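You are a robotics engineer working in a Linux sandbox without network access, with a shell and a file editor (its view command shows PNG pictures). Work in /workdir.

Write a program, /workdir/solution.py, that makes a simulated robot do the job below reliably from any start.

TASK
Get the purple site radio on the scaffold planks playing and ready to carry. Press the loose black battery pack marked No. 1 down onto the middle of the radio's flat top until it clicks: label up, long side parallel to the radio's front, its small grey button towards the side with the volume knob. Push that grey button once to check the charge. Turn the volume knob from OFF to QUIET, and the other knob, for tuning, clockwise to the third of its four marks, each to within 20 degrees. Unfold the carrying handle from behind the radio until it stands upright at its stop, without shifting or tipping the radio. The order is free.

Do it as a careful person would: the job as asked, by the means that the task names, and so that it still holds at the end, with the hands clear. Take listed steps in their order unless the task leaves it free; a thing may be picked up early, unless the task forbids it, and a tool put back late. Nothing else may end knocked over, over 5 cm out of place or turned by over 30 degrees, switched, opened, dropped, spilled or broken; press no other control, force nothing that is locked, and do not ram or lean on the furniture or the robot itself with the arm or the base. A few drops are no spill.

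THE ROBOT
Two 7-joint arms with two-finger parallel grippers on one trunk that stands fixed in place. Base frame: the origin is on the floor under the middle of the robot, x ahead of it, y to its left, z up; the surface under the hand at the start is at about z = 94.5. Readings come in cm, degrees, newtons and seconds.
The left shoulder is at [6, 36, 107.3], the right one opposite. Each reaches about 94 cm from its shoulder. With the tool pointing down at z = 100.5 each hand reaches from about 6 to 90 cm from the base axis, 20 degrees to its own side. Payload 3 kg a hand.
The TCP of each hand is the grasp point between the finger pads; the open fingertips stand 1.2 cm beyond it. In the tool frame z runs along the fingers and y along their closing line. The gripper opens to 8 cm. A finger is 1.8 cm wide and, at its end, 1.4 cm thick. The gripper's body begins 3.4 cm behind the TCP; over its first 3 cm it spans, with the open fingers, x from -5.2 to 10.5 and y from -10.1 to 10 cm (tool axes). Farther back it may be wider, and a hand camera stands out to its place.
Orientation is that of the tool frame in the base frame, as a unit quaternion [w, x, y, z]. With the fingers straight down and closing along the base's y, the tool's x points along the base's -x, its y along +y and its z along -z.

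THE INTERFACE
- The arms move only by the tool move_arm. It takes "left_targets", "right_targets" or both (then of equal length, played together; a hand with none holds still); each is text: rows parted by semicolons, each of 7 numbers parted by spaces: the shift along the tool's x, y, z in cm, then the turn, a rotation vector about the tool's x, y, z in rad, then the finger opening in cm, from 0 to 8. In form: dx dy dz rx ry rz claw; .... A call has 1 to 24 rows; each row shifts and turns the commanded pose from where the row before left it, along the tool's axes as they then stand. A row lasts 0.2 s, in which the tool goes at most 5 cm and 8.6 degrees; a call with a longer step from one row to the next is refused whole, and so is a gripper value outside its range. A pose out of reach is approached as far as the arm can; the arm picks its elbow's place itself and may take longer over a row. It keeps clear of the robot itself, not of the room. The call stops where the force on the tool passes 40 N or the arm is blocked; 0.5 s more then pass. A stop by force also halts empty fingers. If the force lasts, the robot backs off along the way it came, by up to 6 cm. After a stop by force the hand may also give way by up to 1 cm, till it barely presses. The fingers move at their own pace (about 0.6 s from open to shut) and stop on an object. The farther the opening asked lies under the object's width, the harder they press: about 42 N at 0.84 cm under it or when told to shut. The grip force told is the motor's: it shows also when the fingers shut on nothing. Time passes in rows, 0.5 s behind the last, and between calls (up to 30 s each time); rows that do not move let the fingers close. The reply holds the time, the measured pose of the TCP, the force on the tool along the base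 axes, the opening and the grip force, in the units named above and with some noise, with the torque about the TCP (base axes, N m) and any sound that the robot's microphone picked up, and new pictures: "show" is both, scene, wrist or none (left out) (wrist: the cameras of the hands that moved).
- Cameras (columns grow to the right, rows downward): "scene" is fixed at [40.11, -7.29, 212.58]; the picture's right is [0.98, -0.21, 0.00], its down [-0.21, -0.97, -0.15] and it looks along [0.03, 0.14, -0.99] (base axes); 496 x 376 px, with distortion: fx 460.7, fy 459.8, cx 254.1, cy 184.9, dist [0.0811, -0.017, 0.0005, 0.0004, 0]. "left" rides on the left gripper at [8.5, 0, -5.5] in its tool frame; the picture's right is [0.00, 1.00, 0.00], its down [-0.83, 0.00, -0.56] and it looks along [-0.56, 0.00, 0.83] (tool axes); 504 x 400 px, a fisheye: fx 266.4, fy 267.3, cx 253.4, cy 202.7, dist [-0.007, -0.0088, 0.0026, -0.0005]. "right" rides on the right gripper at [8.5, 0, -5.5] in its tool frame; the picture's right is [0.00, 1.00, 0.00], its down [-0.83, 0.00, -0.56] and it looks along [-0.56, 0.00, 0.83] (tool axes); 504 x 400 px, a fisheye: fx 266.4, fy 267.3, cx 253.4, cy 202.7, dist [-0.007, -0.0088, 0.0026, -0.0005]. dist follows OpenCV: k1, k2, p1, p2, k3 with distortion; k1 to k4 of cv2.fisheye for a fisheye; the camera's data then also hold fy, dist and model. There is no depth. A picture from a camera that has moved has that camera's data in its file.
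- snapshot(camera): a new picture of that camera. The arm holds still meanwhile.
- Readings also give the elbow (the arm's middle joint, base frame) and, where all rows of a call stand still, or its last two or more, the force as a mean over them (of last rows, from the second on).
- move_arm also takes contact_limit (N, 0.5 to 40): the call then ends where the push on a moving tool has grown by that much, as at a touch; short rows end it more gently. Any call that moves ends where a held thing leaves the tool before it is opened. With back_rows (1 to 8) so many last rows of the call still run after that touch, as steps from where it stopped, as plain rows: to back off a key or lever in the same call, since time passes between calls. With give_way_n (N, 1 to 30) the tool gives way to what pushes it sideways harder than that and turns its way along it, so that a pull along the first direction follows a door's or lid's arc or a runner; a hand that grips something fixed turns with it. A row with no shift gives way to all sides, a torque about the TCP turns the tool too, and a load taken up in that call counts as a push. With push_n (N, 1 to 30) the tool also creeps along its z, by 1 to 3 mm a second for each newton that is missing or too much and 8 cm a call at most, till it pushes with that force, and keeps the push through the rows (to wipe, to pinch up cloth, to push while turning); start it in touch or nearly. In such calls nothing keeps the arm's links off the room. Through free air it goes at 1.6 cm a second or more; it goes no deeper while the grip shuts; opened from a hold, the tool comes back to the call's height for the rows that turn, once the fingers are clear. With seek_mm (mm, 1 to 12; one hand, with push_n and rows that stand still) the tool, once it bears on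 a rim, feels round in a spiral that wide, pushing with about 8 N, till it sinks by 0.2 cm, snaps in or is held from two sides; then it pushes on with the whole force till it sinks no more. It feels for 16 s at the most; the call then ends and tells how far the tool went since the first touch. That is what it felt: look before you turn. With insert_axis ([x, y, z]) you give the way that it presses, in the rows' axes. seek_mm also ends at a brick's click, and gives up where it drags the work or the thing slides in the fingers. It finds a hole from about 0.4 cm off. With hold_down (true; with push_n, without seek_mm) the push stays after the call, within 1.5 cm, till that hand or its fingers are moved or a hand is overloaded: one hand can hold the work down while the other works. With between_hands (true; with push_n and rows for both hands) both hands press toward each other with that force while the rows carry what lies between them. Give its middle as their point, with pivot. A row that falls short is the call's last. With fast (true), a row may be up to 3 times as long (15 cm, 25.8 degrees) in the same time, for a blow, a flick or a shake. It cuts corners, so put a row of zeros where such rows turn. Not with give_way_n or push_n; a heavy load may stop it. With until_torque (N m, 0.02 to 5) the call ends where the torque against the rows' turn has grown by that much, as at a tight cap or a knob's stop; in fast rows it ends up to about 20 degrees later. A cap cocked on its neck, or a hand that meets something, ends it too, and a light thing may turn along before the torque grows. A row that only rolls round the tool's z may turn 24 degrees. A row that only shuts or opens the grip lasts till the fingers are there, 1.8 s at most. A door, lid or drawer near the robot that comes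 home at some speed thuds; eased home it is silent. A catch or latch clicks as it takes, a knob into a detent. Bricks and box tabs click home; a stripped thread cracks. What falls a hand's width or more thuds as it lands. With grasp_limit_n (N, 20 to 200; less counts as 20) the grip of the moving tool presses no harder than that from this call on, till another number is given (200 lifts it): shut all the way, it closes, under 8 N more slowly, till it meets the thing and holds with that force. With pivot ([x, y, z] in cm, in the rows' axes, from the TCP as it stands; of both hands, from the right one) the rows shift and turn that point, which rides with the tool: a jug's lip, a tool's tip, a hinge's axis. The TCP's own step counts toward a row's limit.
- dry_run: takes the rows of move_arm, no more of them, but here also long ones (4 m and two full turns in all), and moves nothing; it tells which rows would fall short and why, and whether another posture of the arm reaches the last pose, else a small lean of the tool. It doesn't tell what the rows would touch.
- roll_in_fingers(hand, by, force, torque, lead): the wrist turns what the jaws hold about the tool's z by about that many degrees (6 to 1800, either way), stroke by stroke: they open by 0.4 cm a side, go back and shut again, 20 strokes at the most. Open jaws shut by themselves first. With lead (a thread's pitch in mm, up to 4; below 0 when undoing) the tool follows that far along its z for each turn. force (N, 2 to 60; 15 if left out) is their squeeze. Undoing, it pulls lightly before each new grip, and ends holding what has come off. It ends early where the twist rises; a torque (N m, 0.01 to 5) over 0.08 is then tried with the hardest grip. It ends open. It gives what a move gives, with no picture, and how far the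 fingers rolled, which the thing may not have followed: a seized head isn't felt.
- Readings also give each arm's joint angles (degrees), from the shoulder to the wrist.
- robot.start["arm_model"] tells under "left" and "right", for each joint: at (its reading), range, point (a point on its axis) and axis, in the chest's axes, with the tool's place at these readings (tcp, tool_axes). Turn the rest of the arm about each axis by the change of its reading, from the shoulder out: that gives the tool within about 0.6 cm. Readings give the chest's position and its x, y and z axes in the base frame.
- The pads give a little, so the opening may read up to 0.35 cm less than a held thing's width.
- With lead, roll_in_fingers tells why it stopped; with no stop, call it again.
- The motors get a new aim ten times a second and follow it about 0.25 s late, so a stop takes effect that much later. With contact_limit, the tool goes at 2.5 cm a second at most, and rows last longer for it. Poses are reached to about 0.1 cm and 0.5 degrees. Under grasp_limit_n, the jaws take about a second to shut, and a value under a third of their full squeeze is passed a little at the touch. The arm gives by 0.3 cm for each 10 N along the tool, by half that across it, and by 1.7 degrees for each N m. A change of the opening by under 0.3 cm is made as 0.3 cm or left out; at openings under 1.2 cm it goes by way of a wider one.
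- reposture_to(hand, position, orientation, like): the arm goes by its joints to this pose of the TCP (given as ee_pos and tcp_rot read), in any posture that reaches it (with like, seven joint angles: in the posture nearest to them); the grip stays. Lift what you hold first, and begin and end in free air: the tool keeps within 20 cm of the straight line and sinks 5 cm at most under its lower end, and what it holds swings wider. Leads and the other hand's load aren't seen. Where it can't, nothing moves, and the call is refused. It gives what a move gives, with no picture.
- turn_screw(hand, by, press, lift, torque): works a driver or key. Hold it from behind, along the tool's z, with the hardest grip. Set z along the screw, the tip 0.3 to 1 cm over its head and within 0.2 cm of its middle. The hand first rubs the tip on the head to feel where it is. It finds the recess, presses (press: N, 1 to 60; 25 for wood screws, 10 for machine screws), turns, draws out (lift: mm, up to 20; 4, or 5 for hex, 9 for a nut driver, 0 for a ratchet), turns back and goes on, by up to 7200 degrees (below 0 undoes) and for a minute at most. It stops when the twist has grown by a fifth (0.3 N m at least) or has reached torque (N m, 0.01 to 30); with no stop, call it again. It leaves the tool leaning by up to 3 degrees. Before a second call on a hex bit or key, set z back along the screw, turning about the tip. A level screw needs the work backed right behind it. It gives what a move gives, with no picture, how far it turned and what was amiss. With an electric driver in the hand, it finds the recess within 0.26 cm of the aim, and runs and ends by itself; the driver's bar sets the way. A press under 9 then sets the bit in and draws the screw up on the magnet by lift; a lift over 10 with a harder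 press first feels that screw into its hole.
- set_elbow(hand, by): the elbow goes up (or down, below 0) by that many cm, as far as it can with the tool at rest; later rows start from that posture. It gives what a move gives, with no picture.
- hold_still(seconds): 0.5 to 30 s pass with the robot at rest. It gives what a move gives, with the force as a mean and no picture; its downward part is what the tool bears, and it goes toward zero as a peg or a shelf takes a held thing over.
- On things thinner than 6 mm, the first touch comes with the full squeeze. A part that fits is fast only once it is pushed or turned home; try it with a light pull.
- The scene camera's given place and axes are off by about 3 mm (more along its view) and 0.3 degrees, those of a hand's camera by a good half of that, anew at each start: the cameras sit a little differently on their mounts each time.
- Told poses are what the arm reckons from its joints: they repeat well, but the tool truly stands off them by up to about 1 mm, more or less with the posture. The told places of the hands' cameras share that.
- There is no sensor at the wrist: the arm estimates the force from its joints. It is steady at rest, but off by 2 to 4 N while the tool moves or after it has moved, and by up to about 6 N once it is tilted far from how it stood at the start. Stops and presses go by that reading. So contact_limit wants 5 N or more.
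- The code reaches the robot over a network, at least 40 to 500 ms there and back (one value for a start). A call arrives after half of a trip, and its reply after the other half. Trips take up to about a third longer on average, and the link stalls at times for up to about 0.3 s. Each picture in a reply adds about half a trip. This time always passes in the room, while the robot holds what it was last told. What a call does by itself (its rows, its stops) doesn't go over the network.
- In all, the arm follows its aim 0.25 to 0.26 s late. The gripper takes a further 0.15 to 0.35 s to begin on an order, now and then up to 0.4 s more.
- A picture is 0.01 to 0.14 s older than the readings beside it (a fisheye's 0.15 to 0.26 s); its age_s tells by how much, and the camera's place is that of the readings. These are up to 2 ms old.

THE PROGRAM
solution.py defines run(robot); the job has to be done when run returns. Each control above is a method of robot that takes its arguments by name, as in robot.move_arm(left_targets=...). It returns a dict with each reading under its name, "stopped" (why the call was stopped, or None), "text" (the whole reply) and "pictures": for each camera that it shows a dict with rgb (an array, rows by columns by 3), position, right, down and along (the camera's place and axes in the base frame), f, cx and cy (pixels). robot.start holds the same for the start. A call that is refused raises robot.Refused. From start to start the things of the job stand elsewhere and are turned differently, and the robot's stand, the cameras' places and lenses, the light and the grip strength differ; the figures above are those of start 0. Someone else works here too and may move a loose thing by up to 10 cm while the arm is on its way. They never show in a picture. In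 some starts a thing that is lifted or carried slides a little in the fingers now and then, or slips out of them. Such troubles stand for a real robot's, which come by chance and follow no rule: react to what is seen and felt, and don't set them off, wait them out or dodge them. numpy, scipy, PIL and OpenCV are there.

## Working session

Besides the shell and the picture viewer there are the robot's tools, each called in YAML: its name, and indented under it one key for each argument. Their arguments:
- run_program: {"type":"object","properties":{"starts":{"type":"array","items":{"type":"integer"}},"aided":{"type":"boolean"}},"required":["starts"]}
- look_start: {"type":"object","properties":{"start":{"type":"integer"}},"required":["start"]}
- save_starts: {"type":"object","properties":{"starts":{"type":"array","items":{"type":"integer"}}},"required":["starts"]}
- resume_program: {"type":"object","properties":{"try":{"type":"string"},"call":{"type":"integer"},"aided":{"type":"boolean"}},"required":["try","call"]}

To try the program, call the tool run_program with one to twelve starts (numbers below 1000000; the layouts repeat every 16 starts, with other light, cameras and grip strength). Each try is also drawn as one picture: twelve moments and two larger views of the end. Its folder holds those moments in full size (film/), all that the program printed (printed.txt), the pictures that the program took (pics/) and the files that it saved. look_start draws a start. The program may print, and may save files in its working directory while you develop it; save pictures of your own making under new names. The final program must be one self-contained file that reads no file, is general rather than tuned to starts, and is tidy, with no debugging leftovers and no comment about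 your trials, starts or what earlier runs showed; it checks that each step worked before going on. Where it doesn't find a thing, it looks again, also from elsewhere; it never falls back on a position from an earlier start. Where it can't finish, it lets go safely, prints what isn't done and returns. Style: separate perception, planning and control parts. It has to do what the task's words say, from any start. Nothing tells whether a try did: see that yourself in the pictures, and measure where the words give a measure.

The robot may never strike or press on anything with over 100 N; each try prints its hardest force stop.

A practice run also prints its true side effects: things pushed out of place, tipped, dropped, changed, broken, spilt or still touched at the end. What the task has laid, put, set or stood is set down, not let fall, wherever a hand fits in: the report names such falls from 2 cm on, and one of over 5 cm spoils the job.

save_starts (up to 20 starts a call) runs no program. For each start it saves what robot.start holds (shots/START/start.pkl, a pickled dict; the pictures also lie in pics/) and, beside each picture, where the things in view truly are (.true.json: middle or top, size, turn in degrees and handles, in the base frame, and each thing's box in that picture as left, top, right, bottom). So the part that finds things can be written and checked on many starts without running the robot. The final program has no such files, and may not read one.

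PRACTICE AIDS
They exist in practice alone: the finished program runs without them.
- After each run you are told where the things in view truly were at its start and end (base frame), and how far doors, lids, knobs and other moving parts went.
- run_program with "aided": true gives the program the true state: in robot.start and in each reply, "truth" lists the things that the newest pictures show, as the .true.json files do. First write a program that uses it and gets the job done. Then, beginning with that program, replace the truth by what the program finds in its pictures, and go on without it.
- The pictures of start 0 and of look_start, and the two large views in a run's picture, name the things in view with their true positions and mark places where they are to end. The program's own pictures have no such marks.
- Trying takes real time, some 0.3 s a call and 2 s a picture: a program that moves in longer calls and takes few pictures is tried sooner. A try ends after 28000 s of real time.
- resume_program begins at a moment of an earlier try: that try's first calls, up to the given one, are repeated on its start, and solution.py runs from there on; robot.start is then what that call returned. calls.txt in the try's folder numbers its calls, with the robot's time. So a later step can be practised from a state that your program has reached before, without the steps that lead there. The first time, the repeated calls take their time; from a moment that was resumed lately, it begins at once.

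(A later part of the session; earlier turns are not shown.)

View /workdir/runs/016_start5/pics/000_scene.png

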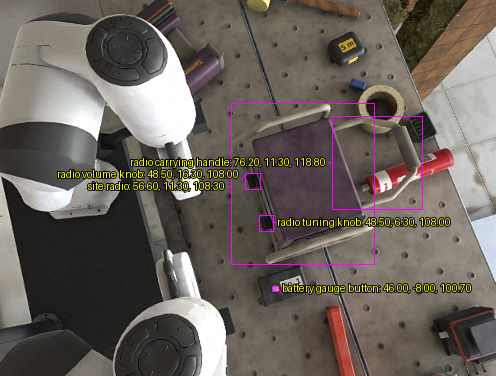

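View /workdir/runs/015_start5/film.png

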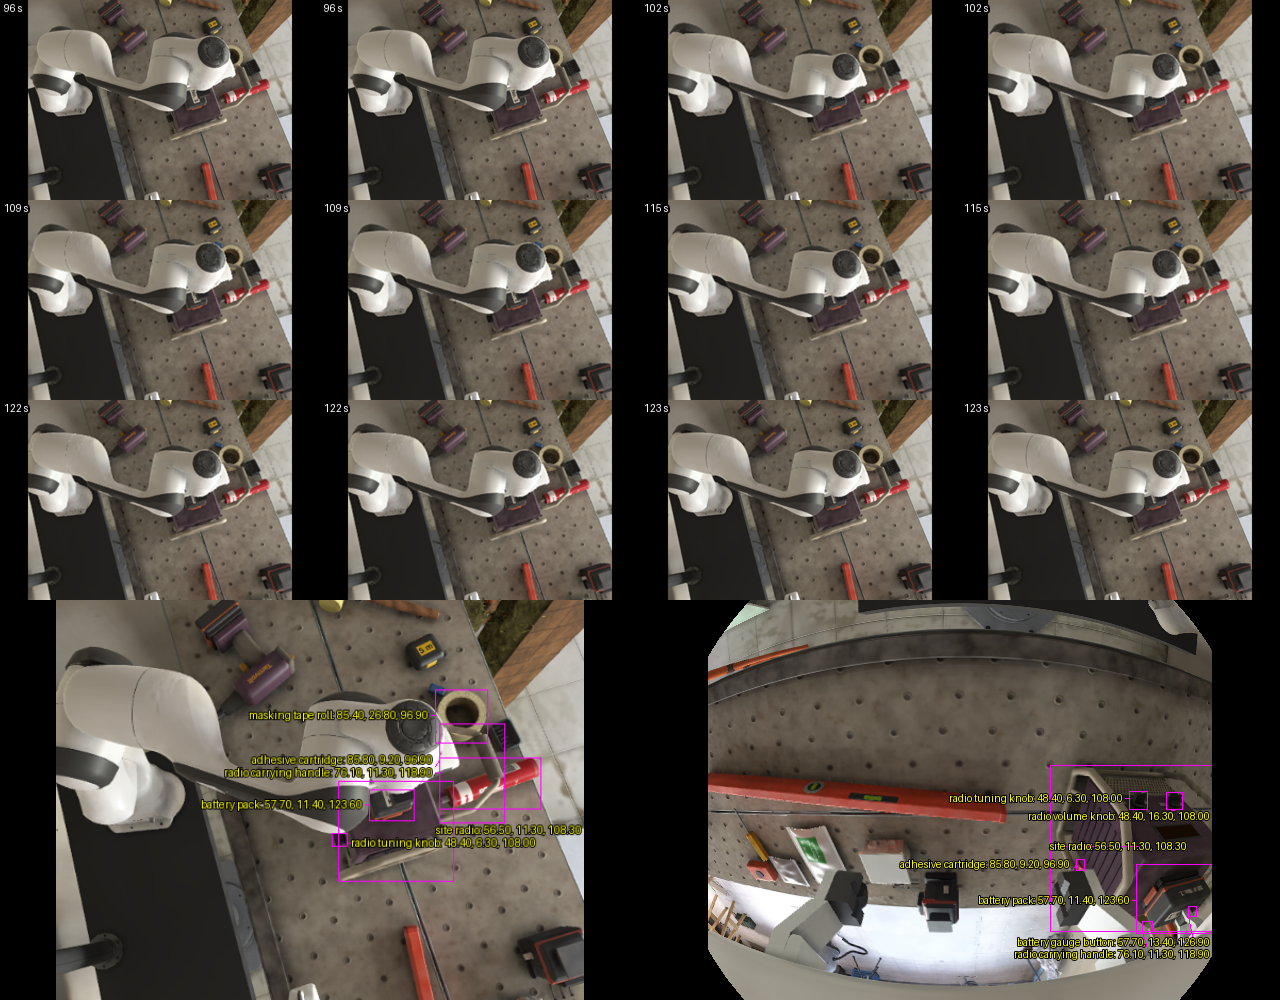

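```bash
cd /workdir; python -c "
import pickle,json
d=pickle.load(open('runs/015_start5/p_left.pkl','rb'))
for t in d['truth']: print(t)
print(d['st']['text'])
"; cat runs/015_start5/printed.txt; cat runs/016_start5/pics/000_left.true.json 2>/dev/null; ls runs/016_start5/pics
```

```text
{'name': 'site radio', 'centre': [56.5, 11.3, 108.3], 'size': [27.2, 22.3, 28.0], 'yaw': -90.0, 'tilt': 0, 'foot_top_z': [94.3, 122.3]}
{'name': 'battery gauge button', 'centre': [57.7, 13.4, 126.9], 'moves': 'slides', 'axis': [0.0, 0.0, -1.0], 'now': -0.0, 'shut_open': [0.0, 0.3]}
{'name': 'radio volume knob', 'centre': [48.4, 16.3, 108.0], 'handles': [[47.6, 16.3, 108.0]], 'moves': 'turns', 'axis': [1.0, 0.0, 0.0], 'pivot': [49.4, 16.3, 108.0], 'now': 0.0, 'shut_open': [0.0, 180.0]}
{'name': 'radio tuning knob', 'centre': [48.4, 6.3, 108.0], 'handles': [[47.6, 6.3, 108.0]], 'moves': 'turns', 'axis': [1.0, 0.0, 0.0], 'pivot': [49.4, 6.3, 108.0], 'now': 0.0, 'shut_open': [0.0, 210.0]}
{'name': 'radio carrying handle', 'centre': [76.1, 11.3, 118.9], 'handles': [[79.4, 11.3, 118.9]], 'moves': 'turns', 'axis': [0.0, -1.0, 0.0], 'pivot': [63.9, 11.3, 118.8], 'now': -0.0, 'shut_open': [0.0, 90.0]}
{'name': 'battery pack', 'centre': [57.7, 11.4, 123.6], 'size': [11.2, 7.2, 5.8], 'yaw': -90.0, 'tilt': 0, 'foot_top_z': [120.7, 126.5]}
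{'name': 'adhesive cartridge', 'centre': [85.8, 9.2, 96.9], 'size': [4.9, 4.9, 23.5], 'yaw': 93.0, 'tilt': 90, 'foot_top_z': [93.9, 99.9]}
{'name': 'masking tape roll', 'centre': [85.4, 26.8, 96.9], 'size': [11.4, 11.4, 4.8], 'yaw': 0.0, 'tilt': 0, 'foot_top_z': [94.5, 99.3]}
taken
000_left.json
000_left.png
000_right.json
000_right.png
000_scene.json
000_scene.png
```

```bash
cd /workdir; grep -l heard runs/*/log.txt; grep -h heard runs/*/log.txt | cut -c1-260 | head -20; for r in 006 007 008 009 010 011; do echo "== $r"; sed -n '/^def run/,$p' runs/${r}_start5/solution.py; done; cat dev/e6.py
```

```text
runs/005_start5/log.txt
runs/012_start14/log.txt
runs/014_start5/log.txt
l 16 {'contact_limit': 5} > 114.5 [57.85, 13.33, 128.39] F [-0.2, -0.5, 2.4] T [-0.03, 0.0, 0.04] w 0.0 29.5 q [11, 3, 14, 83, -1, 94, -66] stopped in row 13 (left hand): the force on the tool changed by as much as was asked; the  ['heard: click']
l 7  > 289.3 [61.07, 10.96, 123.65] F [3.3, -1.1, 13.5] T [0.3, 0.41, 0.09] w 7.2 29.5 q [5, 10, 22, 83, -3, 88, -63]  ['heard: click']
r 5  > 147.0 [47.28, 16.3, 108.2] F [-3.4, 2.3, 9.3] T [0.07, 0.37, 0.21] w 0.9 20.7 q [133, 80, -91, 122, -30, 13, 111]  ['heard: click']
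== 006
def run(robot):
    E=Ex(robot)
    c=np.array([56.6,11.3,0]); R=Rz(-90)@DOWN
    E.go('left',[57.8,11.3,130],R,claw=8); E.still('left',1)
    E.go('left',[57.8,11.3,124.7],R,step=0.5,contact_limit=8); E.still('left',1,claw=0)
    for k in range(4):
        r=E.rel('left',[0,0,0.2]); E.still('left')
    E.snap('left','p0')
    E.go('left',[57.8,11.3,124.7],R,step=0.3)
    for k in range(8):
        r=E.rel('left',[0,0,-0.3]); E.still('left')
        if E.st['left_force'][2]>30: break
    E.snap('left','p1')
== 007
def run(robot):
    E=Ex(robot)
    c=np.array([56.6,11.3,0]); R=Rz(-90)@DOWN
    E.go('left',[57.8,11.3,130],R,claw=8); E.still('left',1)
    E.go('left',[57.8,11.3,124.7],R,step=0.5,contact_limit=8); E.still('left',1,claw=0)
    E.rel('left',[0,0,0.8])
    for dx in [0.7,0.2,-0.3,-0.8,-1.4,1.8,2.4]:
        E.go('left',[c[0]+dx,11.3,125.3],R,step=0.5)
        r=E.rel('left',[0,0,-2.3],step=0.2); E.snap('left','p')
        r2=E.rel('left',[0,0,2.0],step=0.3); E.still('left')
        if 'click' in r['text']: break
    E.snap('left','p1')
== 008
def run(robot):
    E=Ex(robot)
    c=np.array([56.6,11.3,0]); R=Rz(-90)@DOWN
    E.go('left',[57.8,11.3,130],R,claw=8); E.still('left',1)
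    E.go('left',[57.8,11.3,124.7],R,step=0.5,contact_limit=8); E.still('left',1,claw=0)
    E.rel('left',[0,0,0.8])
    for dx in [1.1,0.5,0.0]:
        E.go('left',[c[0]+dx,11.3,125.3],R,step=0.5)
        r=E.rel('left',[0,0,-2.3],step=0.2)
        for k in range(6):
            r=E.rel('left',[0,0,-0.25],step=0.2)
            if r['stopped'] or 'click' in r['text']: break
        E.snap('left','p')
        E.go('left',[c[0]+dx,11.3,127],R,step=0.5); E.still('left')
        if 'click' in r['text']: break
    E.snap('left','p1')
== 009
def run(robot):
    E=Ex(robot)
    c=np.array([56.6,11.3,0]); R=Rz(-90)@DOWN
    E.go('left',[57.8,11.3,130],R,claw=8); E.still('left',1)
    E.go('left',[57.8,11.3,124.7],R,step=0.5,contact_limit=8); E.still('left',1,claw=0)
    E.rel('left',[0,0,0.8])
    for dx,R in [(1.1,R),(1.1,Rz(90)@DOWN)]:
        E.go('left',[c[0]+dx,11.3,126],R if R[1,0]>0 else DOWN,step=0.5)
        E.go('left',[c[0]+dx,11.3,126],R,step=0.5)
        E.rel('left',[0,0,-3],step=0.3,contact_limit=6)
        r=E.still('left',20,push_n=30); E.snap('left','p')
        for k in range(6):
            E.rel('left',[0,0,0.35],step=0.2)
        E.snap('left','p')
== 010
def run(robot):
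    E=Ex(robot)
    c=np.array([56.6,11.3,0]); R=Rz(-90)@DOWN
    E.go('left',[57.8,11.3,130],R,claw=8); E.still('left',1)
    E.go('left',[57.8,11.3,124.7],R,step=0.5,contact_limit=8); E.still('left',1,claw=0)
    E.rel('left',[0,0,0.8])
    for dx,dy in [(1.55,-.1),(1.9,-.1),(2.3,-.1),(2.8,-.1),(3.4,-.1),(1.55,0.5),(1.55,-0.7)]:
        E.go('left',[c[0]+dx,11.3+dy,125.6],R,step=0.5)
        E.rel('left',[0,0,-3],step=0.3,contact_limit=6)
        r=E.still('left',20,push_n=30); E.snap('left','p')
        if 'click' in r['text']: break
        E.rel('left',[0,0,2.3],step=0.3)
== 011
def run(robot):
    E=Ex(robot)
    c=np.array([56.6,11.3,0]); R=Rz(-90)@DOWN
    E.go('left',[57.8,11.3,130],R,claw=8); E.still('left',1)
    E.go('left',[57.8,11.3,124.7],R,step=0.5,contact_limit=8); E.still('left',1,claw=0)
    E.rel('left',[0,0,0.8])
    for dx,dy in [(1.65,-.1),(2.1,-.1),(2.7,-.1)]:
        E.go('left',[c[0]+dx,11.3+dy,125.6],R,step=0.5)
        E.rel('left',[0,0,-3],step=0.3,contact_limit=6)
        r=E.still('left',20,push_n=30)
        if 'click' in r['text']: return
        r=E.rel('left',[0,0,-0.65],step=0.2); E.snap('left','p')
        if 'click' in r['text']: return
        E.rel('left',[0,0,3],step=0.3)
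    E.go('left',[c[0]+1.4,11.2,125.2],R,step=0.5)
    r=E.still('left',5,push_n=30,seek_mm=12); E.snap('left','p'); E.log(r['text'][-600:])
def run(robot):
    E=Ex(robot)
    T=E.truth(); c=np.array(T['site radio']['centre']); b=np.array(T['battery gauge button']['centre'])+[2,0,0]
    E.go('left',[25,40,140],DOWN)
    E.go('right',[b[0],b[1],128]); E.go('right',[b[0],b[1],105]); E.snap('right','bat1')
    b=np.array(E.T['battery pack']['centre']); yaw=E.T['battery pack']['yaw']
    E.go('right',[b[0],b[1],103],Rz(yaw)@DOWN)
    E.go('right',[b[0],b[1],98.6],step=0.5,contact_limit=8)
    E.still('right',1,claw=0)
    E.go('right',[b[0],b[1],128],step=3)
    E.go('right',[c[0]-1,c[1]-6,128],DOWN,step=3)
    E.go('right',[c[0]-1,c[1]-6,123],DOWN,step=0.4,contact_limit=6)
    E.still('right',1,claw=8); E.rel('right',[0,0,4.5],step=1); E.snap('right','bat9')
    E.go('right',[35,-25,135])
    b=np.array(E.T['battery pack']['centre']); yaw=E.T['battery pack']['yaw']
    E.go('left',[b[0],b[1],138],Rz(yaw)@DOWN)
    E.go('left',[b[0],b[1],129])
    E.go('left',[b[0],b[1],b[2]+1.2],step=0.5,contact_limit=8)
    E.still('left',1,claw=0); E.rel('left',[0,0,2],step=1); R=Rz(-90)@DOWN
    E.go('left',[c[0]+1.4,c[1],b[2]+3.2],R,step=2); E.snap('left','seat3')
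    pts=sorted([(x,y) for x in np.arange(-3,3.1,1) for y in np.arange(-3,3.1,1)],key=lambda p:np.hypot(*p))
    for dx,dy in pts:
        E.go('left',[c[0]+1.5+dx,c[1]+dy,125.4],R,step=2)
        r=E.rel('left',[0,0,-2.7],step=0.4)
        if 'heard' in r['text']: break
        r=E.still('left',2)
        if 'heard' in r['text']: break
        E.rel('left',[0,0,2.7],step=1)
    E.snap('left','seat6')
```

```bash
cd /workdir; cat dev/lg.sh; wc -l runs/*/log.txt; sed -n '60,140p' runs/012_start14/log.txt | cut -c1-200
```

```text
cat $(ls -d /workdir/runs/* | tail -1)/log.txt | sed 's/ T \[[^]]*\]//; s/volu[^ ]* tuni[^ ]* carr[^ ]*//; s/ q \[[^]]*\]//; s/the force on the tool changed by.*was asked; th.../CONTACT/' | cut -c1-330
   69 runs/003_start5/log.txt
   67 runs/004_start5/log.txt
   39 runs/005_start5/log.txt
   29 runs/006_start5/log.txt
   41 runs/007_start5/log.txt
   33 runs/008_start5/log.txt
   29 runs/009_start5/log.txt
   40 runs/010_start5/log.txt
   41 runs/011_start5/log.txt
  200 runs/012_start14/log.txt
   37 runs/013_start5/log.txt
   47 runs/014_start5/log.txt
   23 runs/015_start5/log.txt
  695 total
l 2  > 94.4 [55.84, 8.96, 124.44] F [-0.5, 0.9, 26.2] T [0.32, 0.37, 0.15] w 7.2 28.9 q [9, 2, 20, 91, -1, 87, -61]  
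l 3  > 95.7 [56.11, 9.02, 125.33] F [1.7, 0.5, -5.9] T [0.03, 0.12, 0.04] w 7.2 29.1 q [9, 3, 20, 89, -1, 89, -61]  
l 2  > 96.7 [58.12, 6.96, 125.55] F [1.8, 1.0, -5.3] T [-0.04, 0.31, 0.03] w 7.2 29.4 q [10, 9, 21, 81, -3, 91, -59]  
l 7  > 98.8 [58.02, 6.95, 124.31] F [0.3, 0.6, 21.7] T [0.03, 0.47, 0.12] w 7.2 29.3 q [10, 8, 21, 84, -3, 88, -59]  
l 2  > 99.8 [58.01, 6.95, 124.31] F [-0.2, 0.6, 22.0] T [0.1, 0.46, 0.12] w 7.2 28.9 q [10, 8, 21, 84, -3, 88, -59]  
l 3  > 101.1 [58.06, 6.97, 125.43] F [1.4, 1.1, -5.9] T [-0.01, 0.18, -0.05] w 7.2 28.6 q [10, 8, 21, 82, -3, 91, -59]  
l 3  > 102.3 [58.14, 11.0, 125.39] F [0.8, 1.3, -6.1] T [0.04, 0.06, 0.04] w 7.2 28.9 q [8, 4, 19, 86, -1, 90, -64]  
l 7  > 104.3 [58.07, 10.99, 124.29] F [0.0, 3.1, 25.0] T [0.07, 0.42, -0.03] w 7.2 29.4 q [8, 4, 19, 89, -1, 87, -64]  
l 2  > 105.4 [58.06, 10.99, 124.29] F [-0.2, 2.8, 24.9] T [0.14, 0.42, 0.05] w 7.2 28.9 q [8, 4, 19, 89, -1, 87, -64]  
l 3  > 106.6 [58.14, 11.02, 125.32] F [0.9, -0.4, -7.0] T [0.1, 0.13, -0.03] w 7.2 28.7 q [8, 4, 19, 86, -1, 89, -64]  
l 2  > 107.7 [60.02, 8.93, 125.51] F [0.1, -0.6, -4.4] T [0.11, 0.14, 0.03] w 7.2 29.0 q [9, 10, 20, 79, -4, 92, -61]  
l 7  > 109.7 [59.99, 8.99, 124.28] F [2.0, -1.2, 24.4] T [0.29, 0.36, 0.1] w 7.2 28.6 q [9, 9, 20, 82, -3, 89, -61]  
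l 2  > 110.8 [59.99, 8.99, 124.28] F [1.8, -1.3, 24.8] T [0.32, 0.4, 0.1] w 7.2 29.1 q [9, 9, 20, 82, -3, 89, -61]  
l 3  > 112.0 [60.08, 8.96, 125.4] F [1.3, 0.2, -6.0] T [0.09, 0.14, 0.01] w 7.2 28.9 q [9, 10, 20, 79, -4, 91, -61]  
l 3  > 113.4 [56.1, 8.02, 125.39] F [1.3, -0.2, -5.8] T [0.17, 0.16, 0.03] w 7.2 29.0 q [10, 4, 20, 88, -1, 89, -60]  
l 7  > 115.4 [55.97, 8.04, 124.24] F [-2.2, 2.6, 23.5] T [0.29, 0.32, 0.19] w 7.2 28.3 q [10, 3, 20, 90, -1, 87, -60]  
l 2  > 116.5 [55.97, 8.04, 124.24] F [-2.0, 2.5, 23.6] T [0.24, 0.34, 0.22] w 7.2 28.8 q [10, 3, 20, 90, -1, 87, -60]  
l 3  > 117.7 [56.07, 8.04, 125.46] F [0.5, -1.5, -5.8] T [0.21, 0.03, -0.01] w 7.2 29.1 q [10, 3, 20, 88, -1, 89, -60]  
l 1  > 118.6 [56.09, 9.99, 125.39] F [0.3, 0.3, -4.3] T [0.06, -0.06, 0.02] w 7.2 29.1 q [8, 2, 19, 90, 0, 89, -62]  
l 7  > 120.6 [56.0, 10.01, 124.26] F [-2.0, 0.9, 25.1] T [0.32, 0.4, 0.13] w 7.2 28.8 q [8, 1, 19, 92, 0, 86, -62]  
l 2  > 121.6 [56.0, 10.01, 124.25] F [-2.3, 0.7, 24.9] T [0.28, 0.35, 0.14] w 7.2 28.9 q [8, 1, 19, 92, 0, 86, -62]  
l 3  > 122.9 [56.13, 10.02, 125.32] F [0.6, 0.3, -7.9] T [0.08, 0.06, -0.06] w 7.2 28.7 q [8, 2, 19, 90, 0, 89, -62]  
l 2  > 124.0 [57.08, 6.93, 125.42] F [0.5, -0.2, -6.1] T [0.16, 0.35, 0.07] w 7.2 29.3 q [11, 6, 21, 84, -2, 90, -58]  
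l 7  > 126.0 [56.98, 6.98, 124.21] F [-0.2, 2.3, 21.4] T [0.2, 0.5, 0.19] w 7.2 28.9 q [10, 6, 21, 87, -2, 88, -59]  
l 2  > 127.0 [56.98, 6.98, 124.21] F [-0.4, 2.4, 21.4] T [0.2, 0.48, 0.18] w 7.2 28.8 q [10, 6, 21, 87, -2, 88, -59]  
l 3  > 128.3 [57.2, 7.01, 125.37] F [0.8, 0.8, -5.9] T [0.0, 0.15, 0.09] w 7.2 28.9 q [11, 7, 21, 84, -2, 90, -59]  
l 2  > 129.3 [57.05, 10.92, 125.39] F [0.7, -0.9, -4.8] T [0.22, 0.16, 0.07] w 7.2 29.0 q [8, 2, 19, 89, -1, 89, -64]  
l 7  > 131.3 [56.99, 10.98, 124.19] F [-1.4, 3.1, 23.6] T [0.16, 0.55, 0.04] w 7.2 28.5 q [8, 2, 19, 91, -1, 87, -64]  
l 2  > 132.4 [56.99, 10.98, 124.19] F [-1.3, 2.7, 22.8] T [0.16, 0.52, 0.06] w 7.2 29.0 q [8, 2, 19, 91, -1, 87, -64]  
l 3  > 133.6 [57.08, 11.0, 125.31] F [1.9, -0.9, -6.5] T [0.13, 0.35, -0.02] w 7.2 28.8 q [8, 2, 19, 89, -1, 89, -64]  
l 3  > 134.9 [59.08, 6.91, 125.44] F [0.5, 0.3, -5.9] T [0.03, 0.22, 0.09] w 7.2 28.7 q [11, 10, 20, 79, -4, 92, -59]  
l 7  > 136.9 [59.0, 6.96, 124.21] F [1.6, -0.1, 21.3] T [0.21, 0.45, 0.2] w 7.2 28.7 q [11, 10, 20, 82, -3, 89, -59]  
l 2  > 138.0 [59.0, 6.96, 124.21] F [1.5, 0.0, 21.4] T [0.18, 0.43, 0.22] w 7.2 28.8 q [11, 10, 20, 82, -3, 89, -59]  
l 3  > 139.2 [59.1, 6.94, 125.35] F [1.4, 1.0, -6.5] T [-0.02, 0.16, 0.0] w 7.2 29.2 q [11, 10, 20, 79, -4, 91, -59]  
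l 3  > 140.5 [59.14, 10.99, 125.45] F [-0.3, 0.4, -6.1] T [0.08, -0.04, 0.03] w 7.2 28.9 q [8, 6, 18, 84, -2, 90, -63]  
l 7  > 142.5 [59.04, 10.97, 124.19] F [1.7, -0.2, 19.6] T [0.38, 0.47, 0.07] w 7.2 28.9 q [8, 6, 18, 87, -2, 88, -63]  
l 2  > 143.6 [59.04, 10.97, 124.19] F [1.5, 0.0, 19.7] T [0.4, 0.44, 0.05] w 7.2 29.1 q [8, 6, 18, 87, -2, 88, -63]  
l 3  > 144.8 [59.12, 11.0, 125.39] F [0.9, 1.1, -6.4] T [0.09, 0.17, -0.06] w 7.2 29.6 q [8, 6, 18, 84, -2, 90, -63]  
l 2  > 146.0 [60.18, 8.07, 125.44] F [-0.2, 2.6, -5.7] T [-0.09, 0.15, 0.03] w 7.2 29.0 q [10, 11, 20, 78, -4, 92, -60]  
l 7  > 148.0 [60.03, 8.0, 124.14] F [3.3, -0.9, 20.8] T [0.38, 0.59, 0.0] w 7.2 28.8 q [10, 10, 20, 81, -4, 89, -60]  
l 2  > 149.3 [60.03, 8.0, 124.14] F [3.1, -0.6, 21.2] T [0.4, 0.59, 0.02] w 7.2 28.9 q [10, 10, 20, 81, -4, 89, -60]  
l 3  > 150.5 [60.11, 7.99, 125.38] F [0.3, -0.7, -5.7] T [0.17, 0.12, -0.06] w 7.2 28.3 q [10, 11, 20, 78, -4, 92, -60]  
l 2  > 151.5 [60.1, 10.08, 125.51] F [1.5, -0.5, -4.3] T [0.21, 0.11, -0.02] w 7.2 29.2 q [9, 9, 19, 81, -2, 91, -63]  
l 7  > 153.7 [60.06, 10.0, 124.12] F [0.6, 0.3, 21.1] T [0.27, 0.28, 0.06] w 7.2 29.3 q [9, 8, 19, 84, -2, 88, -63]  
l 2  > 154.8 [60.06, 10.0, 124.12] F [0.6, 0.4, 21.3] T [0.25, 0.27, 0.05] w 7.2 28.9 q [9, 8, 19, 84, -2, 88, -63]  
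l 3  > 156.0 [60.09, 10.02, 125.37] F [-0.6, 0.3, -5.3] T [0.09, -0.03, -0.01] w 7.2 29.8 q [9, 9, 19, 81, -2, 90, -63]  
l 3  > 157.3 [56.19, 6.95, 125.45] F [1.9, 0.6, -5.1] T [0.02, 0.25, 0.09] w 7.2 29.0 q [11, 5, 20, 86, -2, 90, -59]  
l 7  > 159.3 [56.04, 6.99, 124.08] F [-3.5, 3.5, 21.3] T [-0.06, 0.35, -0.07] w 7.2 29.1 q [11, 4, 20, 89, -1, 87, -59]  
l 2  > 160.3 [56.05, 6.99, 124.08] F [-3.2, 3.4, 20.9] T [-0.02, 0.35, -0.05] w 7.2 28.2 q [11, 4, 20, 89, -1, 87, -59]  
l 3  > 161.6 [56.16, 6.89, 125.41] F [-0.8, -2.3, -6.0] T [0.31, -0.02, -0.12] w 7.2 28.8 q [11, 5, 20, 86, -2, 90, -58]  
l 3  > 162.8 [56.15, 11.05, 125.35] F [-0.2, 0.3, -6.1] T [0.03, 0.01, 0.12] w 7.2 29.6 q [8, 0, 18, 91, 0, 88, -63]  
l 7  > 164.9 [56.04, 11.01, 124.08] F [-2.2, 0.8, 19.6] T [0.16, 0.36, 0.18] w 7.2 29.0 q [8, 0, 18, 94, 0, 86, -63]  
l 2  > 166.1 [56.04, 11.01, 124.08] F [-2.4, 0.9, 19.9] T [0.14, 0.34, 0.21] w 7.2 29.0 q [8, 0, 18, 94, 0, 86, -63]  
l 3  > 167.3 [56.15, 11.07, 125.35] F [0.6, 1.3, -5.3] T [-0.09, 0.07, -0.04] w 7.2 29.0 q [8, 1, 18, 91, 0, 88, -63]  
l 3  > 168.5 [60.08, 6.92, 125.4] F [-0.1, 0.1, -4.9] T [0.1, 0.08, 0.05] w 7.2 29.1 q [12, 12, 20, 76, -4, 92, -60]  
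l 7  > 170.6 [60.02, 6.91, 124.11] F [0.5, -0.9, 20.2] T [0.33, 0.4, 0.14] w 7.2 28.7 q [11, 11, 20, 80, -4, 89, -60]  
l 2  > 171.6 [60.02, 6.91, 124.1] F [0.8, -1.1, 19.7] T [0.35, 0.39, 0.17] w 7.2 28.9 q [11, 11, 20, 80, -4, 89, -60]  
l 3  > 173.0 [60.08, 6.93, 125.37] F [1.4, -0.2, -6.0] T [0.04, 0.16, 0.0] w 7.2 28.8 q [12, 12, 20, 77, -4, 92, -60]  
l 3  > 174.2 [60.11, 10.96, 125.43] F [-0.1, 0.3, -6.5] T [0.15, -0.04, 0.01] w 7.2 29.1 q [8, 8, 18, 82, -2, 90, -64]  
l 7  > 176.3 [60.03, 11.04, 124.08] F [0.6, 0.8, 21.0] T [0.25, 0.4, 0.09] w 7.2 28.9 q [8, 7, 18, 85, -2, 88, -64]  
l 2  > 177.3 [60.03, 11.04, 124.08] F [0.6, 0.9, 20.9] T [0.22, 0.36, 0.11] w 7.2 29.1 q [8, 7, 18, 85, -2, 88, -64]  
l 3  > 178.6 [60.1, 11.05, 125.38] F [-0.5, -0.3, -7.6] T [0.02, -0.04, -0.16] w 7.2 29.1 q [8, 8, 18, 82, -2, 90, -64]  
l 3  > 179.8 [55.05, 8.96, 125.36] F [2.2, -1.0, -4.8] T [0.31, 0.31, 0.09] w 7.2 28.8 q [10, 1, 19, 90, 0, 89, -61]  
l 7  > 181.8 [54.95, 8.94, 124.08] F [-1.0, 1.4, 21.2] T [0.24, 0.23, 0.13] w 7.2 28.9 q [10, 0, 19, 94, 0, 86, -61]  
l 2  > 182.9 [54.95, 8.94, 124.08] F [-1.0, 1.3, 21.3] T [0.28, 0.2, 0.14] w 7.2 29.0 q [10, 0, 19, 94, 0, 86, -61]  
l 3  > 184.1 [55.12, 8.98, 125.34] F [1.1, 0.4, -5.0] T [0.12, 0.14, -0.06] w 7.2 29.3 q [10, 1, 19, 90, 0, 89, -61]  
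l 3  > 185.4 [58.1, 6.01, 125.52] F [0.6, 0.4, -5.4] T [0.05, 0.21, -0.09] w 7.2 28.6 q [12, 9, 20, 80, -3, 91, -58]  
l 7  > 187.4 [58.05, 5.98, 124.05] F [0.0, -1.7, 19.4] T [0.45, 0.56, 0.02] w 7.2 28.9 q [12, 9, 20, 83, -3, 88, -58]  
l 2  > 188.5 [58.05, 5.98, 124.05] F [0.2, -1.8, 19.2] T [0.43, 0.57, 0.03] w 7.2 29.2 q [12, 9, 20, 83, -3, 88, -58]  
l 3  > 189.7 [58.09, 6.0, 125.45] F [0.3, 0.1, -7.2] T [0.14, 0.18, -0.14] w 7.2 29.0 q [12, 9, 20, 80, -3, 91, -58]  
l 4  > 191.2 [58.21, 11.98, 125.45] F [0.8, -0.2, -5.2] T [0.1, 0.02, -0.07] w 7.2 29.1 q [8, 4, 18, 87, -1, 90, -65]  
l 7  > 193.2 [58.11, 12.07, 124.03] F [1.3, 3.0, 21.3] T [0.03, 0.54, -0.01] w 7.2 29.1 q [8, 3, 18, 90, -1, 87, -65]  
l 2  > 194.2 [58.11, 12.07, 124.03] F [1.5, 3.0, 21.2] T [0.0, 0.52, -0.02] w 7.2 29.4 q [8, 3, 18, 90, -1, 87, -65]  
l 3  > 195.5 [58.13, 12.02, 125.34] F [-0.1, -0.4, -5.0] T [0.03, 0.03, -0.06] w 7.2 29.3 q [8, 4, 18, 87, -1, 89, -65]  
l 3  > 196.8 [61.09, 8.93, 125.47] F [0.2, 1.5, -5.5] T [-0.03, 0.08, 0.1] w 7.2 28.8 q [10, 12, 19, 77, -4, 92, -62]  
l 7  > 198.8 [61.09, 8.99, 124.0] F [1.2, 2.2, 20.0] T [0.26, 0.96, 0.06] w 7.2 29.0 q [10, 11, 19, 80, -3, 89, -62]  
l 2  > 199.8 [61.09, 8.99, 123.98] F [2.9, 1.4, 19.5] T [0.31, 1.09, -0.02] w 7.2 29.2 q [10, 11, 19, 80, -3, 89, -62]  
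l 3  > 201.1 [61.15, 9.01, 125.4] F [0.6, -0.9, -5.3] T [0.15, 0.15, -0.12] w 7.2 28.9 q [10, 12, 19, 77, -4, 92, -62]  
l 4  > 202.6 [55.09, 7.95, 125.36] F [0.8, -0.3, -4.7] T [0.1, 0.16, 0.03] w 7.2 28.9 q [10, 2, 20, 90, -1, 89, -60]  
l 7  > 204.7 [54.97, 7.91, 123.94] F [-2.7, -0.2, 18.7] T [0.14, 0.25, 0.12] w 7.2 29.1 q [10, 1, 20, 93, 0, 86, -60]  
l 2  > 205.7 [54.97, 7.91, 123.94] F [-2.7, 0.1, 18.7] T [0.09, 0.23, 0.09] w 7.2 29.0 q [10, 1, 20, 93, 0, 86, -60]  
```

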